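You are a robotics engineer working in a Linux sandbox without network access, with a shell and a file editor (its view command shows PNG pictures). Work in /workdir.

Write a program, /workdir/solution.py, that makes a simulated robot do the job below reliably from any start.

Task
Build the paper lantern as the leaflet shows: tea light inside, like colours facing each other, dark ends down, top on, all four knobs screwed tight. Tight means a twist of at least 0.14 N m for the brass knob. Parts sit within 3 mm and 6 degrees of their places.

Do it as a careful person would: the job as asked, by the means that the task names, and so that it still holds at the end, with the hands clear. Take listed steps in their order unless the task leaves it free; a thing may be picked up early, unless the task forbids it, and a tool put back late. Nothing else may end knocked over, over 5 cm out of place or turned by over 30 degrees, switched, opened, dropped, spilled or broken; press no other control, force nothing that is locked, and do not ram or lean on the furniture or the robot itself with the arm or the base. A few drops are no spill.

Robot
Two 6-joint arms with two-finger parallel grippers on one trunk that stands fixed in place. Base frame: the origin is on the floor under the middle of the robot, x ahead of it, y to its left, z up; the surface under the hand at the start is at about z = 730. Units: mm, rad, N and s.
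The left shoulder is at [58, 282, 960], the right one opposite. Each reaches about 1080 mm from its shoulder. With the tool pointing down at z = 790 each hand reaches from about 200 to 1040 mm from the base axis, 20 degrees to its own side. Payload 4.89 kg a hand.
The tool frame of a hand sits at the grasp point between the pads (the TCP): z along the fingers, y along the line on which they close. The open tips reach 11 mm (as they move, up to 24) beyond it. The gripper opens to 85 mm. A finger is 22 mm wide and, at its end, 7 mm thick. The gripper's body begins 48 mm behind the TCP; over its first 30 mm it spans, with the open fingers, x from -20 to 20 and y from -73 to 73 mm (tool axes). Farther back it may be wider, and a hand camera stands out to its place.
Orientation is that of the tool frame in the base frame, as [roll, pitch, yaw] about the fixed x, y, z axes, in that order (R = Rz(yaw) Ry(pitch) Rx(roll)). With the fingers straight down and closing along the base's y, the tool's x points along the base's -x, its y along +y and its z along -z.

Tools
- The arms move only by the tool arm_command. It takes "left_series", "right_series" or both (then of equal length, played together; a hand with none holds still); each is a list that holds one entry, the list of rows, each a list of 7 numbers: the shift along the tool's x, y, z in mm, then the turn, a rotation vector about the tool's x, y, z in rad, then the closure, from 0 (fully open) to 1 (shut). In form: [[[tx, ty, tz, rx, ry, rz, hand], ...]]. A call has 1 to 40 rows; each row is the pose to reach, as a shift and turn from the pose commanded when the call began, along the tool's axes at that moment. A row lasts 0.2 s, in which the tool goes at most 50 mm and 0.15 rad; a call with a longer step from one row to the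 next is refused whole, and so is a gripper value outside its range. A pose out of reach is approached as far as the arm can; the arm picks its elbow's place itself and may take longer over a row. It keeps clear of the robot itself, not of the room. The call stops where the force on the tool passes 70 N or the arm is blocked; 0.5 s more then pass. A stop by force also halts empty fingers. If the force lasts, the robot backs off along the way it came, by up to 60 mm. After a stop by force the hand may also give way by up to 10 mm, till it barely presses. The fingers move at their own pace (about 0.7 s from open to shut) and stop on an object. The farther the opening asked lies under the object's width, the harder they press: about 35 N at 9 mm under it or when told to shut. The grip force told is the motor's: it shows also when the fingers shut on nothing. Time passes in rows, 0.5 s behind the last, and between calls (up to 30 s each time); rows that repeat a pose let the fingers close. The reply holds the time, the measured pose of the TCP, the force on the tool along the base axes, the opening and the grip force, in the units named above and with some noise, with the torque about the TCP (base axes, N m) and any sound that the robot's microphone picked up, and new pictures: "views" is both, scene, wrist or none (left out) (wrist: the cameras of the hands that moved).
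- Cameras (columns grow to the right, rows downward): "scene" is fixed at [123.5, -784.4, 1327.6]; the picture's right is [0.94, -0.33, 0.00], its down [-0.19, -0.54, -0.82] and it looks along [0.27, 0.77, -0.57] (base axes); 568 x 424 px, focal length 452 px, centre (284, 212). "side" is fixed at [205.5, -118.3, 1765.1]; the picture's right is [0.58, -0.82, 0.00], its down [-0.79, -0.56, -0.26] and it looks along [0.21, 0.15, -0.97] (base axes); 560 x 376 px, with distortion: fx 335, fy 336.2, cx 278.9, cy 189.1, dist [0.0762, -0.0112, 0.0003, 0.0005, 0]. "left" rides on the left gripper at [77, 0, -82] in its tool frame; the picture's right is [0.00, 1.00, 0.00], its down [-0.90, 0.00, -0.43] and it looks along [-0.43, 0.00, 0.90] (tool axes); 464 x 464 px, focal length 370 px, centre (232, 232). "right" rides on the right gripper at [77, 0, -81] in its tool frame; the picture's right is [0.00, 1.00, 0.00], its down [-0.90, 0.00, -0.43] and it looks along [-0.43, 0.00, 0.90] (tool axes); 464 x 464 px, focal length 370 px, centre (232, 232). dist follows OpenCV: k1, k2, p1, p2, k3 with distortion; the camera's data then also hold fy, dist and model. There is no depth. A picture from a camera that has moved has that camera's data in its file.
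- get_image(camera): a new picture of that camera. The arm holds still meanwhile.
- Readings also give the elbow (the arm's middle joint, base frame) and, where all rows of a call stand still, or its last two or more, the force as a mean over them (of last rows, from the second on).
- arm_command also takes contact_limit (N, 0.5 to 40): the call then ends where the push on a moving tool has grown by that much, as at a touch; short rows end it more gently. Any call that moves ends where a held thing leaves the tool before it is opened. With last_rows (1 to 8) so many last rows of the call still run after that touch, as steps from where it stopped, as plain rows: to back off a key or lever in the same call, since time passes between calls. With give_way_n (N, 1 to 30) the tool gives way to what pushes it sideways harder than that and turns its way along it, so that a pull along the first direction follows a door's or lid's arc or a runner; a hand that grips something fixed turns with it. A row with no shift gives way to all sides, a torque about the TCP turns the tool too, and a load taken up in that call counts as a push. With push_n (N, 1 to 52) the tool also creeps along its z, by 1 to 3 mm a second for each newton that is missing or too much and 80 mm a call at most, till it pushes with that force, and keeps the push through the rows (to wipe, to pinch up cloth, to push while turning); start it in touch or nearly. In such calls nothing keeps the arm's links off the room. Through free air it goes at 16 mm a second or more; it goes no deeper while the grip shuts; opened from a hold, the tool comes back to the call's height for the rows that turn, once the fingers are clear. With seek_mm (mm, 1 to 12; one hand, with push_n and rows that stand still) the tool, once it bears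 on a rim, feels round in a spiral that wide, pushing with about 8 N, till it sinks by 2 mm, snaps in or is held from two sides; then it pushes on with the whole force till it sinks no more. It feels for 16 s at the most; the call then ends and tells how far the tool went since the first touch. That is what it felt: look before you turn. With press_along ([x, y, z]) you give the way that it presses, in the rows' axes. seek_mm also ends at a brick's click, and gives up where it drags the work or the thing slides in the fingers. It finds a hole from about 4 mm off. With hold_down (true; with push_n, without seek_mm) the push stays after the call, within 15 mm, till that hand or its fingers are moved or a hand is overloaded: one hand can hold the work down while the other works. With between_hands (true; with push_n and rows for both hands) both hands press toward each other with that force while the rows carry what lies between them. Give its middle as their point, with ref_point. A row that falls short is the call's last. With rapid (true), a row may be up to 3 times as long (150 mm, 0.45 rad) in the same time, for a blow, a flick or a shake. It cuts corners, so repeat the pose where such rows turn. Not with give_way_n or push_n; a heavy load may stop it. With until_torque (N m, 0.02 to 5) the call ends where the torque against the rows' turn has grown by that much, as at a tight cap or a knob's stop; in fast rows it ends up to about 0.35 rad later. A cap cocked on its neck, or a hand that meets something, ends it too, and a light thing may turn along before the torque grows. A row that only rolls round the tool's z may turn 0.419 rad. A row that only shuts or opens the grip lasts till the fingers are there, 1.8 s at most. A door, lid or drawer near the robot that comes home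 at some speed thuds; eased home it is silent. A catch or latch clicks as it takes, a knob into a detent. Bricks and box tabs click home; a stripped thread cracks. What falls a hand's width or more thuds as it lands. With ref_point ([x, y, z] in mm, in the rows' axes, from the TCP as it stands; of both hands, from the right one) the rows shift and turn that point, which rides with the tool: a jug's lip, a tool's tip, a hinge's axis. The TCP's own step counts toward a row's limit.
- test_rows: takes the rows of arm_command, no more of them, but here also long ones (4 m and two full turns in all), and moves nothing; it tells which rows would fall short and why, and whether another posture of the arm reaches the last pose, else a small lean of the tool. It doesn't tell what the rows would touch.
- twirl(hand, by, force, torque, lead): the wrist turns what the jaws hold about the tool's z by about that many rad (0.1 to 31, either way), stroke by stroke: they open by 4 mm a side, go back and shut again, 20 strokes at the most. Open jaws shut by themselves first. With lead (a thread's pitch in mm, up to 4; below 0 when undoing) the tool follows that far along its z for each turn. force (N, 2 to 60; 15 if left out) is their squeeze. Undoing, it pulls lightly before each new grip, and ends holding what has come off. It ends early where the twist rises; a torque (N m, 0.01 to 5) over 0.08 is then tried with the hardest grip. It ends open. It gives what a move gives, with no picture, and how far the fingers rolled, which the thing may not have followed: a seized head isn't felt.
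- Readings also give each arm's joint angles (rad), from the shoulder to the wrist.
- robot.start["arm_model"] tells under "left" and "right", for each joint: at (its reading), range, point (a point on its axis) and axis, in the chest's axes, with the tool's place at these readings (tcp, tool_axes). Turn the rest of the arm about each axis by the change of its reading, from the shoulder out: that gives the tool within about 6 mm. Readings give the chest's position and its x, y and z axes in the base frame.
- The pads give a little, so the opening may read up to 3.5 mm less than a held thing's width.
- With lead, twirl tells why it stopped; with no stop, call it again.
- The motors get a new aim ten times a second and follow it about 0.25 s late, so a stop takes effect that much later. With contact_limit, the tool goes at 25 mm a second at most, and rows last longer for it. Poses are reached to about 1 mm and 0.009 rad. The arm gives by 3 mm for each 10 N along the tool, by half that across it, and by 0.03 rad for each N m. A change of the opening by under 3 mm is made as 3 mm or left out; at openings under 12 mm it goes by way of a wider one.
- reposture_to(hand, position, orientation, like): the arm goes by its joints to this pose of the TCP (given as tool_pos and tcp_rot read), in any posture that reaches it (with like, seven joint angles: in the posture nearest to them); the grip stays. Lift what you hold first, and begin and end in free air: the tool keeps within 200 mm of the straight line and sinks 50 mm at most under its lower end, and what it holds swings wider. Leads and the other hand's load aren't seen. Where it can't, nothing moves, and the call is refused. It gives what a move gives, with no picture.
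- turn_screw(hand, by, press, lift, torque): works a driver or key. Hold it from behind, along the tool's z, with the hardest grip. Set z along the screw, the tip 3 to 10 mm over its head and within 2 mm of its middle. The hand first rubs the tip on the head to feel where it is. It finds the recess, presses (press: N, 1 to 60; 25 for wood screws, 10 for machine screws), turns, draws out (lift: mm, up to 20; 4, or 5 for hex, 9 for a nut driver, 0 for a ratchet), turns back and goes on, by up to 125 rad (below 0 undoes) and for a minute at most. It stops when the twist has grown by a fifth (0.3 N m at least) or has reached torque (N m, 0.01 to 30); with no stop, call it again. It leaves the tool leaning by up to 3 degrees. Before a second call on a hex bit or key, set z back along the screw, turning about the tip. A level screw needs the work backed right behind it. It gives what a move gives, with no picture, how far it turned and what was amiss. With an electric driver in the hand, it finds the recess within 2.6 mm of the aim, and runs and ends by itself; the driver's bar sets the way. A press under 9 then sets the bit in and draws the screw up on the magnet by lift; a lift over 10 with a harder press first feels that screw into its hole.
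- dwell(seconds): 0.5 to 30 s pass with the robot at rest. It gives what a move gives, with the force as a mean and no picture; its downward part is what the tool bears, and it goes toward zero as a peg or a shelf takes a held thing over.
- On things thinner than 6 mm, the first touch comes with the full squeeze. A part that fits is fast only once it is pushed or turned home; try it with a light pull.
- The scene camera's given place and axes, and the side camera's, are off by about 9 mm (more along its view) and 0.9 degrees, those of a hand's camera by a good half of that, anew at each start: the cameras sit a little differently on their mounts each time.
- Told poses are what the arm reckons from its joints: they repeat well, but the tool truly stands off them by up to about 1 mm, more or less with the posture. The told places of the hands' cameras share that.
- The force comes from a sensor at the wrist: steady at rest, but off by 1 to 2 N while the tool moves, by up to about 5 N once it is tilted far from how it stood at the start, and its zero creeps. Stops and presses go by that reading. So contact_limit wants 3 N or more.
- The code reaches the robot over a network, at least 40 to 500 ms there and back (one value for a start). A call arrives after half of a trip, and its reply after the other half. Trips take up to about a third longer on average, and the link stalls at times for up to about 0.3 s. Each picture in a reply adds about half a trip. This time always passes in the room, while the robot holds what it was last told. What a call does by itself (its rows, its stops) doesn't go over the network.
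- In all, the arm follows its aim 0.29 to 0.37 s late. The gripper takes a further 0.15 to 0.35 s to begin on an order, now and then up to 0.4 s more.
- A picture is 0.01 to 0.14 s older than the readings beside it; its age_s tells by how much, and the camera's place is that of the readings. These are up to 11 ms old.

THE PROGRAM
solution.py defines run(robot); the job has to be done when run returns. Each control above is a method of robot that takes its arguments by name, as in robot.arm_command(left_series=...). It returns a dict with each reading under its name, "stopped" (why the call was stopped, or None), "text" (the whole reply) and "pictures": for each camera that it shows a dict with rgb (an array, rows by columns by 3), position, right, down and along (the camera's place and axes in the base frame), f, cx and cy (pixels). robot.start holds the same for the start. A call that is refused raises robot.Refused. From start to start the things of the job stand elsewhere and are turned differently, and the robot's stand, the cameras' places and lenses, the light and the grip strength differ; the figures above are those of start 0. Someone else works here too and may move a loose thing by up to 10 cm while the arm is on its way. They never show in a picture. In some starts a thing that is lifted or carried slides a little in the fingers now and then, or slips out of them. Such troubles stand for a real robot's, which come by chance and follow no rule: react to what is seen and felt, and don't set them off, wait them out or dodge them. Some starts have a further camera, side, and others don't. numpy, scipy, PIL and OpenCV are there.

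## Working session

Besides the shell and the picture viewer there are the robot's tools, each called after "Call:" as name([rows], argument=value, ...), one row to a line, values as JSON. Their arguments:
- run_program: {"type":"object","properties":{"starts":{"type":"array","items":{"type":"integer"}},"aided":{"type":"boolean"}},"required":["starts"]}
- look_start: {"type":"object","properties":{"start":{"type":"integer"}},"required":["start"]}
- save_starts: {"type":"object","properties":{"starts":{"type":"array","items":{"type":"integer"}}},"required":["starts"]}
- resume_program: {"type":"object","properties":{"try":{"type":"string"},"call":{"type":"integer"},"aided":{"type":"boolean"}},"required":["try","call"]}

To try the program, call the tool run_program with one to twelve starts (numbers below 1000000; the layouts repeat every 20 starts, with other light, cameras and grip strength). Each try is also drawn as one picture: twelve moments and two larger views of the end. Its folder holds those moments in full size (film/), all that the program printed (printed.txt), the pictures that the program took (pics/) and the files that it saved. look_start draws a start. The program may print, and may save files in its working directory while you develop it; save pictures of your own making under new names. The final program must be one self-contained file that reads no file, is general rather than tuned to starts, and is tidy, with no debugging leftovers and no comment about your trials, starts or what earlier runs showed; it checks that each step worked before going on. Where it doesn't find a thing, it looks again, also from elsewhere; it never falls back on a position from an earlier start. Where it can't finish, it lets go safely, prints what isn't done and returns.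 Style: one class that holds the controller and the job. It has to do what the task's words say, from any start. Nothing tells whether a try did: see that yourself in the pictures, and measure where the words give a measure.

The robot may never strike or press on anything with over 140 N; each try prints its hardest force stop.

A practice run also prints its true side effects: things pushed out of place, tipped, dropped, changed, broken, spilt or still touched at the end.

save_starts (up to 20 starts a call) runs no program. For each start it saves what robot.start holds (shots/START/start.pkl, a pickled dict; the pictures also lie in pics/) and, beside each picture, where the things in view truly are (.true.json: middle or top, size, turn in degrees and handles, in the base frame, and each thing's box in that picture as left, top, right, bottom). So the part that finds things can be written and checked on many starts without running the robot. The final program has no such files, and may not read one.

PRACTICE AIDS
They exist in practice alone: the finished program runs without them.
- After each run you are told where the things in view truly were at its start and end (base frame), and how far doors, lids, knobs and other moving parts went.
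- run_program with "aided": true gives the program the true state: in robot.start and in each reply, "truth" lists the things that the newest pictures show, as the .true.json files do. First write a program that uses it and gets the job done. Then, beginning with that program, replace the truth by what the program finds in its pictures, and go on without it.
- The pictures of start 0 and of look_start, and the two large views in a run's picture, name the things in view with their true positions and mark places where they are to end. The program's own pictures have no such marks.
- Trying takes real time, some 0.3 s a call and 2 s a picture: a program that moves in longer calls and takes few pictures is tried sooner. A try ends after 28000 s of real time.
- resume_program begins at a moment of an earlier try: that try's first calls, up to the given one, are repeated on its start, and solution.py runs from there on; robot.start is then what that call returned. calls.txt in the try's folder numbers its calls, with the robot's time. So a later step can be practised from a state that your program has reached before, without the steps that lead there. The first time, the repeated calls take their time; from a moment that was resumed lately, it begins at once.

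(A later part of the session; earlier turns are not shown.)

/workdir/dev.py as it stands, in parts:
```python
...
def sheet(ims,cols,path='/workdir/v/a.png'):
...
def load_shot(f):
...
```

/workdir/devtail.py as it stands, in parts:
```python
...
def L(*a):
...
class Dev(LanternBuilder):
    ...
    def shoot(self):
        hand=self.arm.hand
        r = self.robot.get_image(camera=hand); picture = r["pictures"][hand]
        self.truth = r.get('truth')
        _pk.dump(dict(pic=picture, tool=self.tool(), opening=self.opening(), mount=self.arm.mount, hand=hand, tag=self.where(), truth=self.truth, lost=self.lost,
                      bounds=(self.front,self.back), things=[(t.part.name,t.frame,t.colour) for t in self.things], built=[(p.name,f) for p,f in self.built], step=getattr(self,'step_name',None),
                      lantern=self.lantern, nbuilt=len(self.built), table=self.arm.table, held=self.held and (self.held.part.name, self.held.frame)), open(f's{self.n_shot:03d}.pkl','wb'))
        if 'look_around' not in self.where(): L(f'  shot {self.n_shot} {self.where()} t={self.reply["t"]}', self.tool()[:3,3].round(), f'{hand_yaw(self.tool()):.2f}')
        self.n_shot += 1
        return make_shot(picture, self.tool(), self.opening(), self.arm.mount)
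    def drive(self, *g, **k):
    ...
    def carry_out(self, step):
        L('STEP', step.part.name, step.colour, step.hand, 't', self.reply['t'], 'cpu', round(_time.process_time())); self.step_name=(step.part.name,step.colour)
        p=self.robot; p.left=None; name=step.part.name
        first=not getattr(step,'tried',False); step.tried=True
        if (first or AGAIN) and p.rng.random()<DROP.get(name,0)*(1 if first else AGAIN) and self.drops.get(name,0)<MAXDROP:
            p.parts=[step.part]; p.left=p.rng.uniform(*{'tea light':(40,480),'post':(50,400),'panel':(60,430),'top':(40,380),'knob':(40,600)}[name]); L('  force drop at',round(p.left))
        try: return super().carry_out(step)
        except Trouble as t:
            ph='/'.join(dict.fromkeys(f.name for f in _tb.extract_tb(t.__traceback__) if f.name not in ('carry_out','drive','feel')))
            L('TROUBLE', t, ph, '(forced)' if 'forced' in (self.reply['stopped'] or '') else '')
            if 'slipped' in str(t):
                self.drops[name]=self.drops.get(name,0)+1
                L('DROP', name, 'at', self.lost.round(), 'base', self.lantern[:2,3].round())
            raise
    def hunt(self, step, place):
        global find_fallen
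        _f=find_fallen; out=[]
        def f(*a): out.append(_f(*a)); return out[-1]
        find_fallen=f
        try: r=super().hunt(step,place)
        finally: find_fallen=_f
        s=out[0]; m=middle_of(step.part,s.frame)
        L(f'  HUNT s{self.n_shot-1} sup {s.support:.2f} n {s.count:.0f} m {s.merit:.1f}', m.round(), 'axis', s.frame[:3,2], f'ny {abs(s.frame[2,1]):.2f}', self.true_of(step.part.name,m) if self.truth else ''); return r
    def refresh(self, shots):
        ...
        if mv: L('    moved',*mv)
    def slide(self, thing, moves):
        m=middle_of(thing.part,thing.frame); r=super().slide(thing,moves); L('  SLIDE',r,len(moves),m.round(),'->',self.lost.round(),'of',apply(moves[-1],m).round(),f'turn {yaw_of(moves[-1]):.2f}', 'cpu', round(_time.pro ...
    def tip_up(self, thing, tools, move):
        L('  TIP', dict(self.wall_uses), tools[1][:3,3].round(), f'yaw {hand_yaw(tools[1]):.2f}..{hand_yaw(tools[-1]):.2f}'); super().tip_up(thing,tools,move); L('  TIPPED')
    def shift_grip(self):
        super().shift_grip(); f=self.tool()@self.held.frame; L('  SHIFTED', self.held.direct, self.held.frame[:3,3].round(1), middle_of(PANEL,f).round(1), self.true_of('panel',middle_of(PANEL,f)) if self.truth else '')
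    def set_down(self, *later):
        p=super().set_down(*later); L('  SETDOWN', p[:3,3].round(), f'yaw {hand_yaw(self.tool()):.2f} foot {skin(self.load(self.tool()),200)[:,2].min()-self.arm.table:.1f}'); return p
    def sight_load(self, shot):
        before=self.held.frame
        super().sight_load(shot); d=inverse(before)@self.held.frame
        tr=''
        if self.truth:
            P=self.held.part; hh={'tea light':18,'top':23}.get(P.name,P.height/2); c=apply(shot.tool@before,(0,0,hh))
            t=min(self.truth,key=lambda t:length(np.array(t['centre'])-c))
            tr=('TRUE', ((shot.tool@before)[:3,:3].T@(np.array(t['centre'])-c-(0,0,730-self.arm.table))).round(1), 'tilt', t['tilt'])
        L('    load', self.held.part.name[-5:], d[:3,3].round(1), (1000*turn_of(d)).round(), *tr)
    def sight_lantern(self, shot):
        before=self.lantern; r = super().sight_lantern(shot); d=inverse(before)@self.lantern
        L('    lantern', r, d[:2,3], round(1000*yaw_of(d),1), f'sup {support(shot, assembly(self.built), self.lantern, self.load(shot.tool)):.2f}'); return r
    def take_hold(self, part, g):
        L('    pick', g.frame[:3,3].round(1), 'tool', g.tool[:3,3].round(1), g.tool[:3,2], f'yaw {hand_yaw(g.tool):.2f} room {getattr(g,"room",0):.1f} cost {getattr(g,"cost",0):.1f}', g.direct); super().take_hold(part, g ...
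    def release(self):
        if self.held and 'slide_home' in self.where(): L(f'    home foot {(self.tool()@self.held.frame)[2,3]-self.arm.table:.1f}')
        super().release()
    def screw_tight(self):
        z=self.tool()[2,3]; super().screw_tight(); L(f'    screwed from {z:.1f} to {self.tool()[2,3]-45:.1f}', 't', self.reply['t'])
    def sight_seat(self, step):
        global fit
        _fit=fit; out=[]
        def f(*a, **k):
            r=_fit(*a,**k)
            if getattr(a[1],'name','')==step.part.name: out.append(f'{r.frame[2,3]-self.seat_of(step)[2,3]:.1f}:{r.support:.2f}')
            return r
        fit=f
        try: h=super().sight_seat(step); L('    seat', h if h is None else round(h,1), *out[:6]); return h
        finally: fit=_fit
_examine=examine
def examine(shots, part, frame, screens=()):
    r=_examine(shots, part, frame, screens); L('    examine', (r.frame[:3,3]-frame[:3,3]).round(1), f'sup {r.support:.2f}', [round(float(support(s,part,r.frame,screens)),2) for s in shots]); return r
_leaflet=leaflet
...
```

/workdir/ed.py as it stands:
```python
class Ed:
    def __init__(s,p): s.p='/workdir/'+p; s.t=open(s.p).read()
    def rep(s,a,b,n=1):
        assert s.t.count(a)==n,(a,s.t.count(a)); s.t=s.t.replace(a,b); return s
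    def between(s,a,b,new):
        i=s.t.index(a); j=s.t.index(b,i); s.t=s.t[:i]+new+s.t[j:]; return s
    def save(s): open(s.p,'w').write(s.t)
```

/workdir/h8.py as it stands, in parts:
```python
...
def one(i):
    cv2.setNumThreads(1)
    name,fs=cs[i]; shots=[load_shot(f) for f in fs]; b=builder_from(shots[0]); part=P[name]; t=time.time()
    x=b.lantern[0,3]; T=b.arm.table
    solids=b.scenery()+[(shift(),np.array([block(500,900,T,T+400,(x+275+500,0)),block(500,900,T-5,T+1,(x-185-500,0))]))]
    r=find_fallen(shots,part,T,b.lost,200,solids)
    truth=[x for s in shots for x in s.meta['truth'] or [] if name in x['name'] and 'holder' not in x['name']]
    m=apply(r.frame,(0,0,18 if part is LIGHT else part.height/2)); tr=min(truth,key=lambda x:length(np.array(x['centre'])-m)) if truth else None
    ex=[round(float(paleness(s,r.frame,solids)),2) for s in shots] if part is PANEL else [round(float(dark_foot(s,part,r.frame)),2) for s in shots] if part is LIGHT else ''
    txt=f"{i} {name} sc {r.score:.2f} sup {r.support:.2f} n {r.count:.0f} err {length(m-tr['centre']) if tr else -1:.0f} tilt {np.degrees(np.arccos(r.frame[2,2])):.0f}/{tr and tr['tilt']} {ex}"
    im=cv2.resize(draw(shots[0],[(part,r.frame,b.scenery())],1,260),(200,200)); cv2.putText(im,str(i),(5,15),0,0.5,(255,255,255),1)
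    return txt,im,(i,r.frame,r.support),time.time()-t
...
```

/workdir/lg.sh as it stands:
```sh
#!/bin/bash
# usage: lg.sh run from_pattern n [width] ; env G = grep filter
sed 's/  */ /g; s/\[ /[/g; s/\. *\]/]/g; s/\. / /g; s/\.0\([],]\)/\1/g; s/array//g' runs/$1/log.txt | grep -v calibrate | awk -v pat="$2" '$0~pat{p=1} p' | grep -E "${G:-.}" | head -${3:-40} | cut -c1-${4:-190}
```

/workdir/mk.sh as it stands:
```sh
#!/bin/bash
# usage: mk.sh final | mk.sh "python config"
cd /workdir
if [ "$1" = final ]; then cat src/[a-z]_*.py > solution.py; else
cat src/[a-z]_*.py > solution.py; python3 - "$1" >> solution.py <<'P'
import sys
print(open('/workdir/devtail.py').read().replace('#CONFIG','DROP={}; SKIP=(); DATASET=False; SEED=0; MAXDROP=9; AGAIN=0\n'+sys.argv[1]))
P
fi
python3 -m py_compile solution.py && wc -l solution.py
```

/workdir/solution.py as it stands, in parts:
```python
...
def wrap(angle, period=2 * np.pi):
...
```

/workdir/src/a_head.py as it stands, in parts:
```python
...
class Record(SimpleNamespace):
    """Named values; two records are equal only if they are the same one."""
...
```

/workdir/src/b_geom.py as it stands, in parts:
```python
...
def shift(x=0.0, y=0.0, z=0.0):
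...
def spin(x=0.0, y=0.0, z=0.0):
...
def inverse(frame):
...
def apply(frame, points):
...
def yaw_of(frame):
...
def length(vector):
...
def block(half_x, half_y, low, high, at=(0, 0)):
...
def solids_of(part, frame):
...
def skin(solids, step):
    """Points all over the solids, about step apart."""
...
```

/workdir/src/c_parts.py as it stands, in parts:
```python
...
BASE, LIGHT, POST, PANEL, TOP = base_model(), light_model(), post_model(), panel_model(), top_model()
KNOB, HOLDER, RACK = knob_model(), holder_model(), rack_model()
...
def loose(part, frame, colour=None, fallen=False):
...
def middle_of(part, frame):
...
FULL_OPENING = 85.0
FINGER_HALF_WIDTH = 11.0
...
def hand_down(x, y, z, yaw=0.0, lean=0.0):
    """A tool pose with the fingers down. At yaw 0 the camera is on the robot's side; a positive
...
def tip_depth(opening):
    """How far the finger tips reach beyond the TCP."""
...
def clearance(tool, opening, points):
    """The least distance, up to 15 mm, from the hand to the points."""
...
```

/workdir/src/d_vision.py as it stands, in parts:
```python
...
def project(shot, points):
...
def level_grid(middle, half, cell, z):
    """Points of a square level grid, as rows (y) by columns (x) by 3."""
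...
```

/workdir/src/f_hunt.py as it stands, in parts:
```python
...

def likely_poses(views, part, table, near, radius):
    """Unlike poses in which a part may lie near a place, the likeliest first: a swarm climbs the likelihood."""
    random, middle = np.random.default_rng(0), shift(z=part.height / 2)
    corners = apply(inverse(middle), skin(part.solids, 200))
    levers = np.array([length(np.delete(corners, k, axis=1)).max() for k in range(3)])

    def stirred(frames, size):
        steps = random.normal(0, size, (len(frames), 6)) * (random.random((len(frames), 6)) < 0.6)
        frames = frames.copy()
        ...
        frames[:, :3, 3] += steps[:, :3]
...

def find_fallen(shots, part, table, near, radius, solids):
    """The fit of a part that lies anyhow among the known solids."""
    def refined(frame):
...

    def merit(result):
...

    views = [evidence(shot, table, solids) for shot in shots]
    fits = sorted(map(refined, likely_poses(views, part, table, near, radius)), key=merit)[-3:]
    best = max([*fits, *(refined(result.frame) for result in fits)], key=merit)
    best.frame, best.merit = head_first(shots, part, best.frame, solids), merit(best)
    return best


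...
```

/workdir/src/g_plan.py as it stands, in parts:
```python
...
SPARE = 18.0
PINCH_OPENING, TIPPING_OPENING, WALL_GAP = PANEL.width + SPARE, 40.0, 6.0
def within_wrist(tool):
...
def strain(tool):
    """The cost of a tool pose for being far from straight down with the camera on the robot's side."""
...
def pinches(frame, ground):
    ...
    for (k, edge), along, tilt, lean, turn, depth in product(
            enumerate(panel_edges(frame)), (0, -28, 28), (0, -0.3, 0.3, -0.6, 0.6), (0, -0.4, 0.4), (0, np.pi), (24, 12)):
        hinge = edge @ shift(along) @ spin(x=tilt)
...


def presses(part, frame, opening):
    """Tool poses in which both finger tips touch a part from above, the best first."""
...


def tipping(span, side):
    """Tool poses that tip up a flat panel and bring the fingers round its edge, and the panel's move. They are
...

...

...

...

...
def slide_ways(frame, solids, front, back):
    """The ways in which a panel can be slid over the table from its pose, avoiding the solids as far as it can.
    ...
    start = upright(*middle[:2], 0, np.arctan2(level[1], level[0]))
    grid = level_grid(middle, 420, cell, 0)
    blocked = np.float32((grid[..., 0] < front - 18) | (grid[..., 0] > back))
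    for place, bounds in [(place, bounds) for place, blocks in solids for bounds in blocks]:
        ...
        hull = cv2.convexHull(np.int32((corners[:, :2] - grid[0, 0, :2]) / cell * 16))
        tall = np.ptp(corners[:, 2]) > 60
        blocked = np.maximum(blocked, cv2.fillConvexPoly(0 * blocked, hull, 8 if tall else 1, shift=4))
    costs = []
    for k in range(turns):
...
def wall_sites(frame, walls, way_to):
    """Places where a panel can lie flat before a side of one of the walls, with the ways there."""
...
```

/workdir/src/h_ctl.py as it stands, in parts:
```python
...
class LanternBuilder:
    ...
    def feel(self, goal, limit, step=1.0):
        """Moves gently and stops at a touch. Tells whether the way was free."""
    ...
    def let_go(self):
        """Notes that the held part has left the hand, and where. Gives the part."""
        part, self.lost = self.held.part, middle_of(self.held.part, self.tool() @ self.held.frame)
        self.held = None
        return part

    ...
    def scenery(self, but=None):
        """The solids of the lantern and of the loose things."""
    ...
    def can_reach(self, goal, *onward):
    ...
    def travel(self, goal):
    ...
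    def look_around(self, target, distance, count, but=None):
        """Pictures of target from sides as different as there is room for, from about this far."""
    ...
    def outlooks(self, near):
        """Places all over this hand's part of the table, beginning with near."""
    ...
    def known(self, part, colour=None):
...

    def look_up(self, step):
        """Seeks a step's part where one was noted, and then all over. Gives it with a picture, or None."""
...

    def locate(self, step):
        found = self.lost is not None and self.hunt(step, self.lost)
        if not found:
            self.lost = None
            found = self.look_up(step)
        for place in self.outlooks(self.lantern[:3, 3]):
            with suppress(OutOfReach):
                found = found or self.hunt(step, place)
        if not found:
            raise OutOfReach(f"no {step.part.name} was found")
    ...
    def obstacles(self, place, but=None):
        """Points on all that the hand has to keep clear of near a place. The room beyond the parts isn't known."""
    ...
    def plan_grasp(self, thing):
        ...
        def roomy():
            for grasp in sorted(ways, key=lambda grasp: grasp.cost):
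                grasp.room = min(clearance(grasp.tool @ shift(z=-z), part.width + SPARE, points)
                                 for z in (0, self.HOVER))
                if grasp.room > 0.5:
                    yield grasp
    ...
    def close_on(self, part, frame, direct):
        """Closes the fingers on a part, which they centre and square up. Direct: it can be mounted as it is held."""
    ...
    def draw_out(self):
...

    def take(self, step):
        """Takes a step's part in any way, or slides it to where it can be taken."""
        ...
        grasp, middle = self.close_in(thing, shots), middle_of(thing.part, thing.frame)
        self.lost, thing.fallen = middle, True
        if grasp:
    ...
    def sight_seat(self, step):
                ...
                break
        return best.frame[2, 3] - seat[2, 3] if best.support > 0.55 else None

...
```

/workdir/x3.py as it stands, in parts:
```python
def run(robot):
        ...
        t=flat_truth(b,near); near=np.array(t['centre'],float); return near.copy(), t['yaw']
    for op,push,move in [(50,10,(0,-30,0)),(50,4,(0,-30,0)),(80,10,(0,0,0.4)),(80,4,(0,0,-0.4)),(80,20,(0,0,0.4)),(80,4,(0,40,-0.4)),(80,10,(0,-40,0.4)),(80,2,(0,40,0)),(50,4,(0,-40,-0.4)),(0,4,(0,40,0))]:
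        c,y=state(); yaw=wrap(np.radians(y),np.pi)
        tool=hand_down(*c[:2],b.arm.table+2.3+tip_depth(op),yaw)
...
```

Call:
resume_program(try="034_start9", call=629, aided=true)

```text
start 9: the program crashed; ended at 1103 s after 25 calls; force stops 1, the hardest at 70 N; side effects: lantern post3 is still touched; picture: runs/035_start9/film.png
truly, at the start (base frame, mm): lantern base middle [422.0, 15.0, 802.0], turned -101.0 degrees; battery tea light middle [437.0, -230.0, 756.0], turned -90.0 degrees; grooved post middle [502.0, -155.0, 793.0], turned -90.0 degrees; grooved post middle [502.0, -205.0, 793.0], turned -90.0 degrees; grooved post middle [502.0, -255.0, 793.0], turned -90.0 degrees; grooved post middle [502.0, -305.0, 793.0], turned -90.0 degrees; orange paper panel middle [373.0, 228.0, 790.0], turned -81.0 degrees; pink paper panel middle [418.0, 235.0, 790.0], turned -81.0 degrees; orange paper panel middle [462.0, 242.0, 790.0], turned -81.0 degrees; pink paper panel middle [507.0, 249.0, 790.0], turned -81.0 degrees; lantern top middle [589.0, 68.0, 753.0], turned -90.0 degrees; brass knob middle [375.0, -155.0, 749.0], turned -90.0 degrees; brass knob middle [586.0, -224.0, 741.0], turned -22.0 degrees; brass knob middle [534.0, -314.0, 749.0], turned -90.0 degrees; brass knob middle [287.0, -215.0, 741.0], turned -20.0 degrees; post holder middle [440.0, -230.0, 749.0], turned -90.0 degrees
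truly, at the end (base frame, mm): lantern base middle [418.0, 4.0, 802.0], turned -92.0 degrees; battery tea light middle [437.0, -230.0, 756.0], turned -90.0 degrees; grooved post middle [470.0, 52.0, 802.0], turned 178.0 degrees; grooved post middle [467.0, -47.0, 802.0], turned -180.0 degrees; grooved post middle [371.0, 56.0, 802.0], turned 178.0 degrees; grooved post middle [367.0, -44.0, 802.0], turned -94.0 degrees; orange paper panel middle [288.0, -20.0, 731.0], turned 77.0 degrees; pink paper panel middle [318.0, 271.0, 790.0], turned -93.0 degrees; orange paper panel middle [362.0, 269.0, 790.0], turned -93.0 degrees; pink paper panel middle [408.0, 267.0, 790.0], turned -93.0 degrees; lantern top middle [589.0, 68.0, 753.0], turned -90.0 degrees; brass knob middle [375.0, -155.0, 749.0], turned -90.0 degrees; brass knob middle [586.0, -224.0, 741.0], turned -22.0 degrees; brass knob middle [534.0, -314.0, 749.0], turned -90.0 degrees; brass knob middle [287.0, -215.0, 741.0], turned -20.0 degrees; post holder middle [440.0, -230.0, 749.0], turned -90.0 degrees
Traceback (most recent call last):
  File "solution.py", line 2065, in run
    b.arm.closure=1-op/85; b.travel(shift(z=15)@tool); b.feel(shift(z=-8)@tool,3,step=1.5); z=b.tool()[2,3]
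                           ~~~~~~~~^^^^^^^^^^^^^^^^^^
  File "solution.py", line 1226, in travel
    raise Trouble("the arm was stopped on its way")
<run_path>.Trouble: the arm was stopped on its way
```

```bash
cd /workdir && grep -v stop runs/$(ls runs | tail -1)/log.txt | cut -c1-900
```

```text
bounds 248.61238128129264 678.6188172636274
50 10 (0, -30, 0) -> [  0. -27.   0.] 0.05 hand -0.00 dz -0.5 [-0.8, 4.3, 8.6] [-0.08, -0.02, 0.02]
50 4 (0, -30, 0) -> [ -1. -20.   0.] 0.05 hand 0.00 dz 0.2 [-1.5, 2.5, 3.8] [-0.08, -0.04, 0.03]
```

```bash
cd /workdir && python3 - <<'EOF'
from ed import Ed
e=Ed('x3.py')
e.rep("[(50,10,(0,-30,0)),(50,4,(0,-30,0)),(80,10,(0,0,0.4)),(80,4,(0,0,-0.4)),(80,20,(0,0,0.4)),(80,4,(0,40,-0.4)),(80,10,(0,-40,0.4)),(80,2,(0,40,0)),(50,4,(0,-40,-0.4)),(0,4,(0,40,0))]",
"[(50,10,(-5,100,0)),(76,10,(0,0,0.4)),(76,4,(0,0,-0.4)),(76,20,(0,0,0.4)),(76,4,(0,-40,-0.4)),(76,10,(0,40,0.4)),(76,20,(0,-40,-0.4)),(76,2,(0,40,0)),(0,4,(0,-40,0)),(0,10,(0,40,0))]")
e.rep("yaw=wrap(np.radians(y),np.pi)","yaw=wrap(np.radians(y),np.pi/2)")
e.save()
EOF
./mk.sh "" && cat x0.py x3.py >> solution.py
```

```text
2043 solution.py
```

Call:
resume_program(try="034_start9", call=629, aided=true)

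```text
start 9: the program ran to its end; ended at 1190 s after 101 calls; force stops 0; side effects: none; picture: runs/036_start9/film.png
truly, at the start (base frame, mm): lantern base middle [422.0, 15.0, 802.0], turned -101.0 degrees; battery tea light middle [437.0, -230.0, 756.0], turned -90.0 degrees; grooved post middle [502.0, -155.0, 793.0], turned -90.0 degrees; grooved post middle [502.0, -205.0, 793.0], turned -90.0 degrees; grooved post middle [502.0, -255.0, 793.0], turned -90.0 degrees; grooved post middle [502.0, -305.0, 793.0], turned -90.0 degrees; orange paper panel middle [373.0, 228.0, 790.0], turned -81.0 degrees; pink paper panel middle [418.0, 235.0, 790.0], turned -81.0 degrees; orange paper panel middle [462.0, 242.0, 790.0], turned -81.0 degrees; pink paper panel middle [507.0, 249.0, 790.0], turned -81.0 degrees; lantern top middle [589.0, 68.0, 753.0], turned -90.0 degrees; brass knob middle [375.0, -155.0, 749.0], turned -90.0 degrees; brass knob middle [586.0, -224.0, 741.0], turned -22.0 degrees; brass knob middle [534.0, -314.0, 749.0], turned -90.0 degrees; brass knob middle [287.0, -215.0, 741.0], turned -20.0 degrees; post holder middle [440.0, -230.0, 749.0], turned -90.0 degrees
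truly, at the end (base frame, mm): lantern base middle [415.0, 9.0, 802.0], turned -96.0 degrees; battery tea light middle [437.0, -230.0, 756.0], turned -90.0 degrees; grooved post middle [470.0, 54.0, 802.0], turned 174.0 degrees; grooved post middle [461.0, -46.0, 802.0], turned 175.0 degrees; grooved post middle [371.0, 65.0, 802.0], turned 174.0 degrees; grooved post middle [361.0, -35.0, 802.0], turned -96.0 degrees; orange paper panel middle [299.0, 114.0, 731.0], turned 73.0 degrees; pink paper panel middle [318.0, 271.0, 790.0], turned -93.0 degrees; orange paper panel middle [362.0, 269.0, 790.0], turned -93.0 degrees; pink paper panel middle [408.0, 267.0, 790.0], turned -93.0 degrees; lantern top middle [589.0, 68.0, 753.0], turned -90.0 degrees; brass knob middle [375.0, -155.0, 749.0], turned -90.0 degrees; brass knob middle [586.0, -224.0, 741.0], turned -22.0 degrees; brass knob middle [534.0, -314.0, 749.0], turned -90.0 degrees; brass knob middle [287.0, -215.0, 741.0], turned -20.0 degrees; panel holder middle [340.0, 272.0, 748.0], turned -93.0 degrees
```

```bash
cd /workdir && grep -v stop runs/$(ls runs | tail -1)/log.txt | cut -c1-700
```

```text
bounds 248.61238128129264 678.6188172636274
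50 10 (-5, 100, 0) -> [-4. 86.  0.] -0.03 hand 0.00 dz -0.7 [0.0, -3.1, 8.5] [-0.1, -0.06, 0.01]
76 10 (0, 0, 0.4) -> [1. 0. 0.] 0.28 hand 0.39 dz -0.5 [0.1, 0.5, 8.2] [-0.04, 0.02, -0.16]
76 4 (0, 0, -0.4) -> [-1. -1.  0.] -0.14 hand -0.39 dz -0.2 [-0.5, 0.5, 3.4] [-0.09, -0.08, 0.06]
76 20 (0, 0, 0.4) -> [ 0. -2.  0.] 0.21 hand 0.39 dz -1.7 [-0.5, 0.2, 17.6] [-0.02, -0.07, -0.29]
76 4 (0, -40, -0.4) -> [  6. -28.   0.] -0.23 hand -0.40 dz -0.5 [-0.3, 2.0, 3.8] [0.05, -0.11, 0.03]
76 10 (0, 40, 0.4) -> [ 4. 32.  0.] 0.31 hand 0.40 dz -1.5 [-1.2, -1.8, 7.5] [-0.36, -0.08, -0.08]
76 20 (0, -40, -0.4) -> [  1. -35.   0.] -0.35 hand -0.39 dz -1.6 [-1.7, 5.9, 19.0] [0.51, -0.25, 0.22]
76 2 (0, 40, 0) -> [ 0. 21.  0.] -0.02 hand 0.00 dz -0.1 [0.0, -0.3, 1.1] [-0.03, -0.01, 0.01]
0 4 (0, -40, 0) -> [  2. -20.   0.] 0.00 hand -0.00 dz -0.2 [-0.2, 2.0, 3.5] [-0.11, -0.05, 0.0]
0 10 (0, 40, 0) -> [ 1. 34.  0.] 0.00 hand 0.00 dz -0.3 [-0.1, -3.3, 10.0] [-0.11, -0.02, 0.0]
t: 1187.7
left_tool_pos: [298.8, 118.3, 755.8]
left_tcp_rot: [3.142, 0.004, 2.845]
left_contact_force: [-0.1, -3.3, 10.0]
left_torque: [-0.11, -0.02, 0.0]
left_grip_width: 0.0
left_grasp_force: 23.6
left_joint angles: [0.545, 0.302, 0.0, 2.492, 2.798, 1.571, 0.248]
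left_elbow: [164.1, 348.9, 1365.9]
right_tool_pos: [479.7, -450.3, 1079.6]
right_tcp_rot: [3.138, 0.005, 3.14]
right_contact_force: [-0.1, -0.1, -0.3]
right_torque: [0.02, -0.04, 0.01]
right_grip_width: 85.3
right_grasp_force: 0.1
right_joint angles: [-0.398, -0.215, 0.0, 1.923, 1.712, 1.566, -0.396]
right_elbow: [-20.9, -377.9, 1375.0]
left joints allow a turn about the tool's z of: [3.316, -2.793]
chest position: [-0.2, -0.3, 960.1]
chest axes: [[1.0, 0.0, 0.0001], [0.0, 1.0, 0.0001], [-0.0001, -0.0001, 1.0]]
```

```bash
cd /workdir && export G='STEP|TROUBLE|HUNT|SLIDE|TIP|SHIFT|SETDOWN|moved|pick|DROP|examine'; ./lg.sh 034_start10 "STEP panel" 18 175; echo; ./lg.sh 034_start13 "STEP panel" 42 175; echo;  ./lg.sh 034_start11 "STEP panel" 50 175
```

```text
STEP panel orange left t 342.7 cpu 17
 examine [-0.3 -0.1 0] sup 0.96 [1, 0.96]
 pick [505.8 180 738.2] tool [506 179.9 832.2] [-0 0 -1] yaw 1.29 room 3.8 cost 0.2 True
TROUBLE the panel slipped out of the fingers enter/line_up/travel (forced)
DROP panel at [506 180 949] base [483 -7]
STEP panel orange left t 374.5 cpu 18
 HUNT s46 sup 0.72 n 478 m 2.1 [480 187 810] axis [-0.48 0.14 0.86] ny 0.51 TRUE [480, 187, 809] t31 y-106.0
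 examine [0.2 -0 -0] sup 0.71 [0.86, 0.64, 0.84, 0.68, 0.69]
 pick [478 187.7 754] tool [457.1 194 855.6] [0.22 -0.07 -0.97] yaw 1.28 room 6.0 cost 0.1 False
TROUBLE the fingers didn't close on the panel fetch/take/take_hold/close_on 
STEP panel orange left t 436.9 cpu 28
 HUNT s53 sup 0.57 n 233 m 1.8 [496 183 769] axis [0.96 -0.28 0.11] ny 0.99 TRUE [460, 193, 790] t2 y-106.0
 SLIDE True 12 [496 183 769] -> [496 238 769] of [496 238 769] turn -0.00 cpu 42
 moved ('panel rack', ([1.3, 53.1]), 0.2)
 HUNT s57 sup 0.85 n 423 m 2.4 [481 240 810] axis [-0.49 0.15 0.86] ny 0.51 TRUE [480, 240, 809] t31 y-106.0
 examine [0.5 0.6 0] sup 0.84 [0.99, 0.75, 0.9, 0.97, 0.61]
 pick [478.8 240.9 753.5] tool [457.5 246.9 855] [0.22 -0.06 -0.97] yaw 1.29 room 6.1 cost 0.1 False
TROUBLE the fingers didn't close on the panel fetch/take/take_hold/close_on 

STEP panel orange left t 304.5 cpu 17
 examine [0.3 0.1 0] sup 0.91 [0.99, 0.91]
 pick [616.9 294.8 737.5] tool [616.5 294.9 831.5] [0 -0 -1] yaw 1.50 room 3.8 cost 0.2 True
TROUBLE the panel slipped out of the fingers enter/line_up/travel (forced)
DROP panel at [634 156 948] base [573 49]
STEP panel orange left t 335.3 cpu 18
 HUNT s46 sup 0.93 n 589 m 4.0 [629 156 743] axis [-0.03 -0.98 0.21] ny 0.98 TRUE [629, 156, 743] t78 y178.0
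 SLIDE True 12 [629 156 743] -> [584 176 743] of [584 176 743] turn 0.00 cpu 29
 HUNT s50 sup 0.82 n 524 m 3.6 [627 157 743] axis [-0.02 -0.98 0.21] ny 0.98 TRUE [627, 157, 743] t78 y178.0
 SLIDE True 12 [627 157 743] -> [582 177 743] of [582 177 743] turn -0.00 cpu 42
 HUNT s54 sup 0.96 n 555 m 3.9 [612 165 731] axis [-0.13 -0.99 -0] ny 1.00 TRUE [612, 165, 731] t90 y173.0
 SLIDE True 28 [612 165 731] -> [532 180 731] of [477 180 731] turn -0.00 cpu 56
 HUNT s58 sup 0.89 n 528 m 4.1 [535 182 731] axis [-0.14 -0.99 -0] ny 1.00 TRUE [535, 182, 731] t90 y172.0
 SLIDE True 28 [535 182 731] -> [450 107 731] of [450 107 731] turn -0.00 cpu 67
 HUNT s62 sup 0.87 n 586 m 4.3 [451 113 731] axis [-0.15 -0.99 -0.01] ny 1.00 TRUE [451, 113, 731] t90 y172.0
 SLIDE True 12 [451 113 731] -> [456 64 731] of [456 64 731] turn 0.02 cpu 78
 HUNT s66 sup 0.91 n 614 m 4.4 [457 68 731] axis [-0.14 -0.99 0] ny 1.00 TRUE [456, 67, 731] t90 y172.0
 TIP {('base', 2): 1} [410 77 752] yaw -0.06..1.44
 TIPPED
 SETDOWN [454 109 729] yaw 0.53 foot 0.0
 SHIFTED False [-42.3 0 91.1] [432.2 96.2 798.2] TRUE [431, 96, 799] t90 y-172.0
 SETDOWN [454 109 729] yaw 1.04 foot -0.6
 SHIFTED True [-1.5 0 94] [454.4 109.9 817] TRUE [455, 109, 788] t0 y60.0
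STEP panel pink left t 734.3 cpu 89
 examine [-0.1 -0.1 0] sup 0.90 [1, 0.87]
 pick [570.9 299.4 737.5] tool [571 299.4 831.5] [-0 0 -1] yaw 1.50 room 3.8 cost 0.2 True
TROUBLE the panel slipped out of the fingers enter/line_up/travel (forced)
DROP panel at [579 240 948] base [585 47]
STEP panel pink left t 758.7 cpu 90
 HUNT s80 sup 0.87 n 509 m 3.5 [607 279 767] axis [1 -0.07 -0] ny 1.00 TRUE [607, 279, 767] t90 y-94.0
 SLIDE False 12 [607 279 767] -> [607 279 767] of [602 224 767] turn -0.00 cpu 101
 SLIDE False 12 [607 279 767] -> [607 279 767] of [602 224 767] turn -0.00 cpu 102
 SLIDE False 12 [607 279 767] -> [607 279 767] of [602 224 767] turn -0.00 cpu 102
 SLIDE False 12 [607 279 767] -> [607 279 767] of [602 224 767] turn -0.00 cpu 103
 SLIDE False 12 [607 279 767] -> [607 279 767] of [602 224 767] turn -0.00 cpu 104
 SLIDE False 12 [607 279 767] -> [607 279 767] of [602 224 767] turn -0.00 cpu 105
TROUBLE there is no way to take the panel fetch/take 
STEP panel pink right t 784.4 cpu 105
 HUNT s86 sup 0.92 n 527 m 3.7 [607 278 767] axis [1 -0.07 -0] ny 1.00 TRUE [607, 279, 767] t90 y-94.0
 SLIDE False 12 [607 278 767] -> [607 278 767] of [602 223 767] turn -0.00 cpu 115
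 SLIDE False 12 [607 278 767] -> [607 278 767] of [602 223 767] turn -0.00 cpu 116
 SLIDE False 12 [607 278 767] -> [607 278 767] of [602 223 767] turn -0.00 cpu 116

STEP panel orange left t 298.9 cpu 17
 examine [0 -0.1 -0] sup 0.93 [1, 0.89]
 pick [322.8 273.7 738.3] tool [322.7 273.7 832.3] [0 0 -1] yaw -1.53 room 3.8 cost 0.2 True
TROUBLE the panel slipped out of the fingers enter/line_up/travel (forced)
DROP panel at [322 274 908] base [365 79]
STEP panel orange left t 326.4 cpu 18
 HUNT s46 sup 0.83 n 427 m 2.6 [322 275 790] axis [0 0 1] ny 0.00 TRUE [323, 275, 790] t0 y-88.0
 examine [0.4 0.1 -0] sup 0.83 [0.99, 0.72, 0.95, 0.72, 0.89]
 pick [322.6 275.1 738.3] tool [322.6 275.3 842.2] [-0 -0 -1] yaw 1.62 room 13.0 cost -0.8 False
 SETDOWN [546 408 730] yaw 0.00 foot 0.2
 SHIFTED True [-0.2 0 94] [546.9 408 817.8] TRUE [546, 408, 818] t0 y180.0
STEP panel pink left t 427.9 cpu 28
 examine [0.2 0.1 0] sup 0.93 [1, 0.94]
 pick [368 276 738.2] tool [367.7 276 832.2] [0 0 -1] yaw -1.52 room 3.8 cost 0.2 True
TROUBLE the panel slipped out of the fingers enter/enter_grooves/lower (forced)
DROP panel at [370 137 937] base [366 78]
STEP panel pink left t 456.7 cpu 30
 pick [368.2 128.2 772.4] tool [368.2 128.2 866.4] [0 -0 -1] yaw -0.05 room 0.0 cost 0.0 True
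TROUBLE the fingers met something on the way to the panel resume/take_hold 
STEP panel pink left t 475.4 cpu 30
 pick [368.2 128.1 771.5] tool [368.2 128.1 865.5] [0 -0 -1] yaw -0.05 room 0.0 cost 0.0 True
TROUBLE the fingers met something on the way to the panel resume/take_hold 
STEP panel pink left t 493.0 cpu 31
 HUNT s64 sup 0.93 n 529 m 2.6 [357 140 805] axis [-0 -0.03 1] ny 0.03 TRUE [357, 140, 804] t2 y-4.0
 examine [0.1 0.3 -0] sup 0.93 [0.88, 0.99, 0.94, 0.97, 0.93]
 pick [357.5 142.2 752.6] tool [357 138.3 856.4] [0 0.04 -1] yaw -0.07 room 15.0 cost -1.0 False
 SETDOWN [546 408 730] yaw -0.00 foot 0.7
 SHIFTED True [0.6 0 94.2] [546.3 408 817.7] TRUE [546, 408, 818] t0 y0.0
STEP panel orange left t 589.8 cpu 41
 examine [-0.2 0.2 -0] sup 0.91 [1, 0.89]
 pick [412.7 277.8 738.1] tool [412.8 277.8 832.1] [-0 -0 -1] yaw -1.52 room 3.8 cost 0.2 True
STEP panel pink left t 641.9 cpu 43
 examine [-0.1 -0.2 0] sup 0.87 [1, 0.8]
 pick [457.6 279 738.1] tool [457.7 279 832.1] [-0 -0 -1] yaw -1.52 room 15.0 cost 0.2 True
```

```bash
cd /workdir && G='seat|stop|shot' ./lg.sh 034_start11 "t 456.7" 12 170; G='stop|shot' ./lg.sh 034_start10 "HUNT s46" 8 170; python3 - <<'EOF'
from dev import *
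def crop(f,p,sz=230,sc=2):
    s=load_shot(f); c=project(s,np.array(p,float)); im=cv2.getRectSubPix(np.clip(s.rgb,0,255).astype(np.uint8)[:,:,::-1].copy(),(sz,sz),tuple(map(float,c))); return cv2.resize(im,None,fx=sc*0.8,fy=sc*0.8,interpolation=cv2.INTER_CUBIC)
ims=[crop(f'runs/034_start10/s0{k}.pkl',(480,187,800),300 if k==47 else 200,1.334 if k==47 else 2) for k in (44,45,47,52)]
ims+=[crop(f'runs/034_start13/s0{k}.pkl',(607,279,770),200) for k in (78,79)]
ims+=[crop(f'runs/034_start11/s0{k}.pkl',(366,128,830),400,1) for k in (55,56)]
sheet(ims,4)
EOF
```

```text
 shot 55 sight_seat/look t=459.7 [370 128 932] -0.05
 shot 56 sight_seat/look t=463.4 [369 128 933] 1.25
 seat 20.5 1.1:0.32 4.5:0.31 8.9:0.26 15.8:0.37 16.2:0.36 20.5:0.56
 stop resume/take_hold t=471.4 [368.3 128.2 877.5] goal [368.2 128.2 864.4] F [0.9, 0.1, -1.5] w 20.8 touch 
 shot 57 sight_seat/look t=477.4 [370 128 932] -0.05
 shot 58 sight_seat/look t=481.1 [368 130 933] 1.25
 seat 19.6 1.5:0.25 5.5:0.31 8.6:0.20 15.0:0.40 15.7:0.42 19.6:0.55
 stop resume/take_hold t=488.9 [368.2 128 877.5] goal [368.2 128.1 863.5] F [0.7, 0.3, -1.2] w 20.8 touch 
 shot 59 sight_seat/look t=494.9 [369 128 933] -0.05
 shot 60 sight_seat/look t=498.7 [369 129 933] 1.24
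 seat None 1.1:0.25 4.5:0.26 8.8:0.20 14.7:0.40 17.9:0.54 18.8:0.59
 shot 65 close_in t=529.7 [356 137 902] -0.07
 shot 47 close_in t=424.4 [447 198 900] 1.28
 shot 48 sight_seat/look t=443.4 [533 -10 932] -1.59
 shot 49 sight_seat/look t=448.1 [534 -9 932] -0.29
 stop raise_panel/slide t=495.9 [521.2 174.7 787] goal [521.2 175.4 784.6] F [0.1, -0.1, 0.5] w 50.0 touch 
 stop raise_panel/slide t=500.9 [521.2 229.6 798.6] goal [522.3 228.7 808.5] F [0, -0.3, 0] w 50.0 stopped in row 4 (left hand): the held thing left the tool; the command
 shot 58 close_in t=539.6 [448 250 899] 1.29
 shot 59 sight_seat/look t=559.1 [533 -10 932] -1.59
 shot 60 sight_seat/look t=563.8 [535 -9 932] -0.30
```

View /workdir/v/a.png

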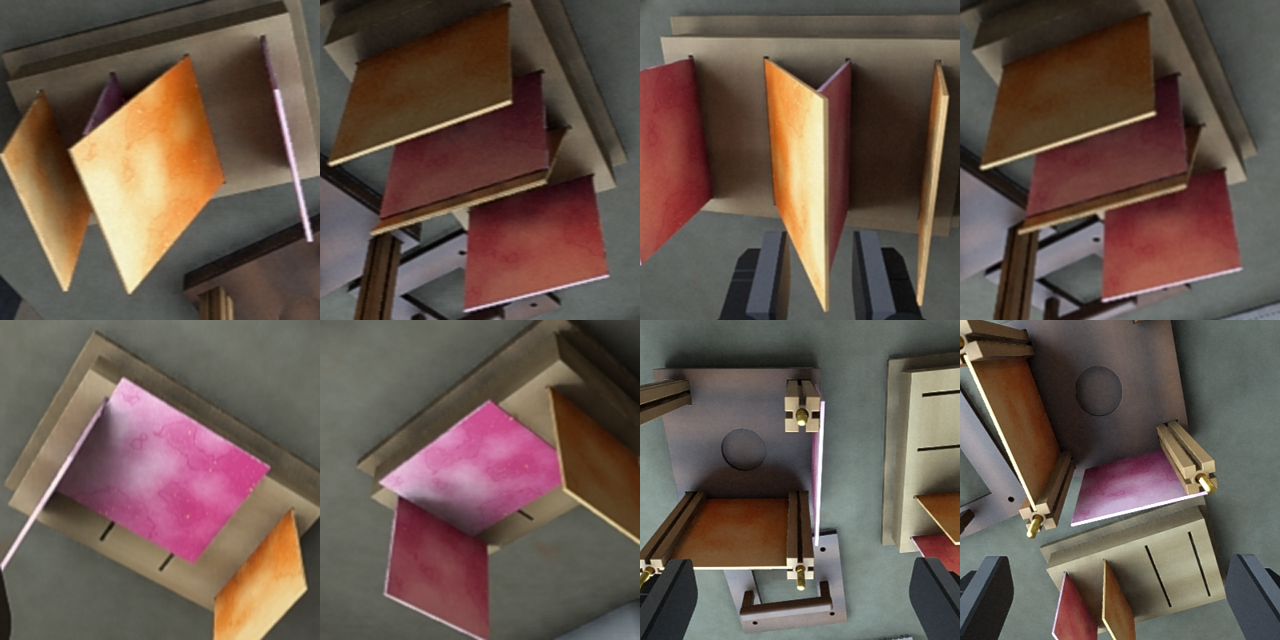

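```bash
cd /workdir && python3 - <<'EOF'
import glob,re,collections,numpy as np
d=collections.defaultdict(list)
for f in sorted(glob.glob('runs/0[123]*/log.txt')):
    if f<'runs/017': continue
    step=None
    for l in open(f):
        if l.startswith('STEP'): step=l.split()[1]
        m=re.match(r'\s+seat (\S+) (.*)',l)
        if m:
            sup=max(float(x.split(':')[1]) for x in m.group(2).split())
            k='none' if m.group(1)=='None' else 'home' if float(m.group(1))<=2.5 else 'high'
            d[step,k].append((sup,m.group(1),f[5:16]) if k=='high' else sup)
for k,v in sorted(d.items()): print(k,len(v),sorted(v)[:8] if k[1]!='none' else sorted(v)[-6:])
EOF
```

```text
('knob', 'home') 6 [0.67, 0.7, 0.72, 0.74, 0.74, 0.76]
('knob', 'none') 22 [0.27, 0.27, 0.27, 0.28, 0.29, 0.3]
('panel', 'high') 3 [(0.55, '19.6', '034_start11'), (0.56, '20.5', '034_start11'), (0.75, '5.5', '020_start24')]
('panel', 'home') 22 [0.77, 0.77, 0.85, 0.88, 0.95, 0.96, 0.99, 0.99]
('panel', 'none') 61 [0.38, 0.39, 0.39, 0.39, 0.39, 0.59]
('post', 'home') 66 [0.77, 0.86, 0.87, 0.87, 0.89, 0.91, 0.91, 0.93]
('tea', 'home') 2 [0.98, 1.0]
('top', 'home') 5 [0.68, 0.76, 0.77, 0.8, 0.81]
('top', 'none') 1 [0.2]
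```

```bash
cd /workdir && python3 - <<'EOF'
from ed import Ed
e=Ed('src/g_plan.py')
e.between('def presses(','def tipping(','''def presses(part, frame, turn):
    """Ways to put both finger tips on a part from above, the best first; to turn it, they have to be far apart."""
    points, found = skin(solids_of(part, frame), 4), []
    spots = list(product((0, -22, 22) if part is PANEL else [0], (0, -26, 26) if part in (PANEL, POST) else [0]))
    for opening, (x, z), yaw, lean in product((76, 50, 0), spots, np.arange(-9, 10) * np.pi / 12, (0, -0.45, 0.45)):
        heel = hand_down(*apply(frame, (x, 0, part.height / 2 + z)), yaw, lean)
        tips = apply(heel, [(0, side * (opening / 2 + 3.5), 0) for side in (-1, 1)])
        rises = [points[length(points[:, :2] - tip[:2]) < 4, 2].max(initial=-np.inf) - tip[2] for tip in tips]
        if min(rises) > -np.inf:
            tool = shift(z=max(rises)) @ heel @ shift(FINGER_HALF_WIDTH * np.sign(lean), 0, -tip_depth(opening))
            cost = strain(tool) + np.ptp(rises) / 4 + np.hypot(x, z) / 40 + abs(lean) + (0.1 + turn) * (76 - opening) / 20
            found.append(Record(tool=tool, opening=opening, cost=cost))
    return sorted(found, key=lambda press: press.cost)


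''')
e.rep('''        tall = np.ptp(corners[:, 2]) > 60
        blocked = np.maximum(blocked, cv2.fillConvexPoly(0 * blocked, hull, 8 if tall else 1, shift=4))
''','''        size = np.ptp(corners, axis=0)
        weight = 0.03 if corners[:, 2].max() < lowest + 3 else 8 if size[2] > 60 or size.max() < 40 else 1
        blocked = np.maximum(blocked, cv2.fillConvexPoly(0 * blocked, hull, weight, shift=4))
''')
e.rep('''    grid = level_grid(middle, 420, cell, 0)
''','''    grid, lowest = level_grid(middle, 420, cell, 0), skin(solids_of(PANEL, frame), 200)[:, 2].min()
''')
e.rep("(0, np.pi), (24, 12)):","(0, np.pi), (24, 12, 8)):")
e.save()

e=Ed('src/f_hunt.py')
e.rep('''def likely_poses(views, part, table, near, radius):''','''def likely_poses(views, part, table, near, radius):''')
e.rep("np.random.default_rng(0)","np.random.default_rng(int(views[0].depth.sum()))")
e.rep('''def find_fallen(shots, part, table, near, radius, solids):
    """The fit of a part that lies anyhow among the known solids."""''','''def find_fallen(shots, part, table, before, solids):
    """The fit of a part that lies anyhow among the known solids, within 200 mm of its pose before."""''')
e.rep('''    fits = sorted(map(refined, likely_poses(views, part, table, near, radius)), key=merit)[-3:]
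''','''    frames = [before, *likely_poses(views, part, table, middle_of(part, before), 200)]
    fits = sorted(map(refined, frames), key=merit)[-3:]
''')
e.save()

e=Ed('src/h_ctl.py')
e.rep('''        part, self.lost = self.held.part, middle_of(self.held.part, self.tool() @ self.held.frame)
        self.held = None
''','''        part, self.lost, self.held = self.held.part, self.tool() @ self.held.frame, None
''')
e.between('    def hunt(self, step, place):','    def look_up(','''    def hunt(self, step, before, distance):
        """Seeks a step's part around its pose before, however it lies. Gives it with the pictures, or None."""
        part, table = step.part, self.arm.table
        self.things = [thing for thing in self.things if not thing.fallen]
        shots = self.look_around(np.append(middle_of(part, before)[:2], table + 20), distance, 4)
        self.refresh(shots)
        room = [block(500, 900, 0, 400, (self.back + 500, 0)), block(500, 900, -5, 1, (self.front - 500, 0))]
        seen = find_fallen(shots, part, table, before, [*self.scenery(), (shift(z=table), np.array(room))])
        if seen.support < 0.63:
            return None
        self.things.append(loose(part, seen.frame, step.colour, fallen=True))
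        self.lost = seen.frame
        return self.things[-1], shots

''')
e.between('    def locate(self, step):','        if not found:\n            raise OutOfReach','''    def locate(self, step):
        found = self.lost is not None and (self.hunt(step, self.lost, 380) or self.hunt(step, self.lost, 290))
        if not found:
            self.lost = None
            found = self.look_up(step)
        for place in self.outlooks(self.lantern[:3, 3]):
            with suppress(OutOfReach):
                found = found or self.hunt(step, shift(*place), 380)
''')
e.rep('''                grasp.room = min(clearance(grasp.tool @ shift(z=-z), part.width + SPARE, points)
                                 for z in (0, self.HOVER))
''','''                grasp.room = min(clearance(grasp.tool @ shift(z=-z), part.width + spare, points)
                                 for z, spare in ((0, SPARE), (0, 0), (self.HOVER, SPARE)))
''')
e.between('    def slide(self, thing, moves):','    def take(self, step):','''    def slide(self, thing, moves):
        """Presses the finger tips on a part and drags it by these moves, as far as the hand has room. On other
        things it presses lightly, so as not to take them along. Tells whether it could."""
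        points = self.obstacles(middle_of(thing.part, thing.frame), thing) - (0, 0, 3)
        ways = presses(thing.part, thing.frame, max(abs(yaw_of(move)) for move in moves))[:300]
        for way in ways:
            way.path = list(takewhile(lambda tool: within_wrist(tool) and clearance(tool, way.opening, points) > 2,
                                      moves @ way.tool))
        ways = [way for way in ways if len(way.path) >= min(len(moves), 4)]
        for way in sorted(ways, key=lambda way: way.cost - 4 * len(way.path) / len(moves))[:10]:
            if self.can_reach(shift(z=self.SLIDE) @ way.tool, *way.path):
                self.arm.closure = 1 - way.opening / FULL_OPENING
                self.travel(shift(z=self.SLIDE) @ way.tool)
                push = self.reply[self.arm.hand + "_contact_force"][2] + (10 if self.on_table(thing) else 3.5)
                self.feel(shift(z=-10) @ way.tool, 3, step=1.5)
                self.lost, start = moves[len(way.path) - 1] @ thing.frame, self.arm.aim
                self.drive(start, start, start, *moves[:len(way.path)] @ start, step=8, rest=1,
                           push_n=max(push, 1), press_along=list(-start[2, :3]))
                self.arm.aim = self.tool()
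                self.drive(shift(z=self.SLIDE) @ self.arm.aim, step=6)
                return True
        return False

    def on_table(self, thing):
        return middle_of(thing.part, thing.frame)[2] < self.arm.table + thing.part.width / 2 + 2.5

    def plan_tipping(self, site, run_up, points):
        """The tool poses that tip up a panel at a site and the panel's move, if the hand has room and reach."""
        for side, turn in product((-1, 1), (0, np.pi)):
            tools, move = tipping(site.span, side)
            tools = site.foot @ np.array([shift(run_up) @ tools[0], *tools]) @ spin(z=turn)
            if (all(map(within_wrist, tools)) and all(clearance(t, TIPPING_OPENING, points) > 4 for t in tools[::2])
                    and self.can_reach(shift(z=12) @ tools[0], *tools[::2])):
                return tools, site.foot @ move @ shift(-WALL_GAP) @ inverse(site.foot) @ site.moves[-1]
        return None

    def raise_panel(self, thing):
        """Tips up a flat panel against a wall and takes it, or slides it toward one. Tells whether it could."""
        walls = [*self.known(RACK), *self.known(HOLDER), loose(BASE, self.lantern)]
        way_to = slide_ways(thing.frame, self.scenery(thing), self.front, self.back)
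        sites = [site for site in wall_sites(thing.frame, walls, way_to) if self.wall_uses[site.wall] < 3]
        for site in sorted(sites, key=lambda site: site.cost + 100 * self.wall_uses[site.wall])[:30]:
            corners = apply(inverse(site.foot), skin(solids_of(PANEL, thing.frame), 200))
            run_up, askew = corners[:, 0].max() - site.span + 12, abs(yaw_of(site.moves[-1]))
            there = self.on_table(thing) and 5 < run_up < 55 and abs(corners[:, 1].mean()) < 10 and askew < 0.4
            plan = self.plan_tipping(site, run_up if there else 20, self.obstacles(site.foot[:3, 3], thing))
            if plan and there:
                self.wall_uses[site.wall] += 1 if askew < 0.15 else 0.4
                self.tip_up(thing, *plan, askew < 0.15)
                return True
            if plan and self.slide(thing, site.moves[:28 if self.on_table(thing) else 14]):
                return True
        return False

    def tip_up(self, thing, tools, move, square):
        """Feels the table behind a flat panel and pushes it to the wall. If it lay square to that, the hand
        goes on through the poses and takes the raised edge."""
        self.arm.closure = 1 - TIPPING_OPENING / FULL_OPENING
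        self.travel(shift(z=12) @ tools[0])
        self.feel(shift(z=-4) @ tools[0], 3)
        rise = shift(z=self.tool()[2, 3] - tools[0][2, 3])
        self.drive(rise @ tools[1], step=3, rest=1)
        if square:
            self.things.remove(thing)
            self.drive(*rise @ tools[2:], step=7, rest=2)
            self.close_on(PANEL, move @ thing.frame, False)
            self.draw_out()
        else:
            self.drive(shift(z=3) @ tools[0], step=6)

''')
e.rep("self.lost, thing.fallen = middle, True","self.lost, thing.fallen = thing.frame, True")
e.rep("if best.support > 0.55 else None","if best.support > 0.62 else None")
e.save()

e=Ed('devtail.py')
e.rep("def hunt(self, step, place):","def hunt(self, step, *place):").rep("super().hunt(step,place)","super().hunt(step,*place)")
e.rep("'at', self.lost.round()","'at', self.lost[:3,3].round()").rep("'->',self.lost.round()","'->',middle_of(thing.part,self.lost).round(),f'w {self.opening():.0f}'")
e.rep("def tip_up(self, thing, tools, move):","def tip_up(self, thing, tools, move, sq):").rep("super().tip_up(thing,tools,move); L('  TIPPED')","super().tip_up(thing,tools,move,sq); L('  TIPPED' if sq else '  PUSHED')")
e.rep("bounds=(self.front,self.back),","bounds=(self.front,self.back), slots=self.slot_colours,")
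e.save()
e=Ed('h8.py')
e.rep("r=find_fallen(shots,part,T,b.lost,200,solids)","r=find_fallen(shots,part,T,shift(*b.lost) if b.lost.ndim==1 else b.lost,solids)").rep("r.score","r.merit")
e.save()
EOF
python3 h8.py knob,top
```

```text
3 top sc 2.37 sup 0.79 n 1092 err 1 tilt 0/0 
4 knob sc 2.58 sup 0.62 n 128 err 1 tilt 81/86 
5 knob sc 3.02 sup 0.82 n 176 err 1 tilt 85/86 
11 knob sc 2.54 sup 0.75 n 129 err 9 tilt 54/86 
12 knob sc 3.38 sup 0.93 n 167 err 2 tilt 3/0 
13 knob sc 3.37 sup 0.90 n 171 err 2 tilt 4/0 
14 knob sc 3.48 sup 0.92 n 183 err 2 tilt 3/0 
17 knob sc 2.06 sup 0.38 n 82 err 174 tilt 50/86 
18 knob sc 2.30 sup 0.45 n 80 err 187 tilt 50/86 
19 knob sc 3.03 sup 0.81 n 153 err 1 tilt 3/0 
28 knob sc 3.13 sup 0.87 n 178 err 1 tilt 83/86 
29 knob sc 2.50 sup 0.54 n 113 err 2 tilt 88/0 
30 knob sc 2.60 sup 0.62 n 97 err 4 tilt 27/86 
36 top sc 2.49 sup 0.90 n 1228 err 1 tilt 0/0 
42 top sc 2.40 sup 0.84 n 1106 err 0 tilt 0/0 
46 top sc 2.38 sup 0.87 n 1206 err 1 tilt 27/27 
52 top sc 2.52 sup 0.90 n 1197 err 1 tilt 0/0 
56 top sc 2.39 sup 0.90 n 1215 err 1 tilt 0/0 
61 top sc 1.72 sup 0.56 n 361 err 9 tilt 144/148 
65 top sc 2.34 sup 0.80 n 1109 err 0 tilt 0/0 
70 top sc 1.37 sup 0.44 n 498 err 12 tilt 2/0  9.483883346830096
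```

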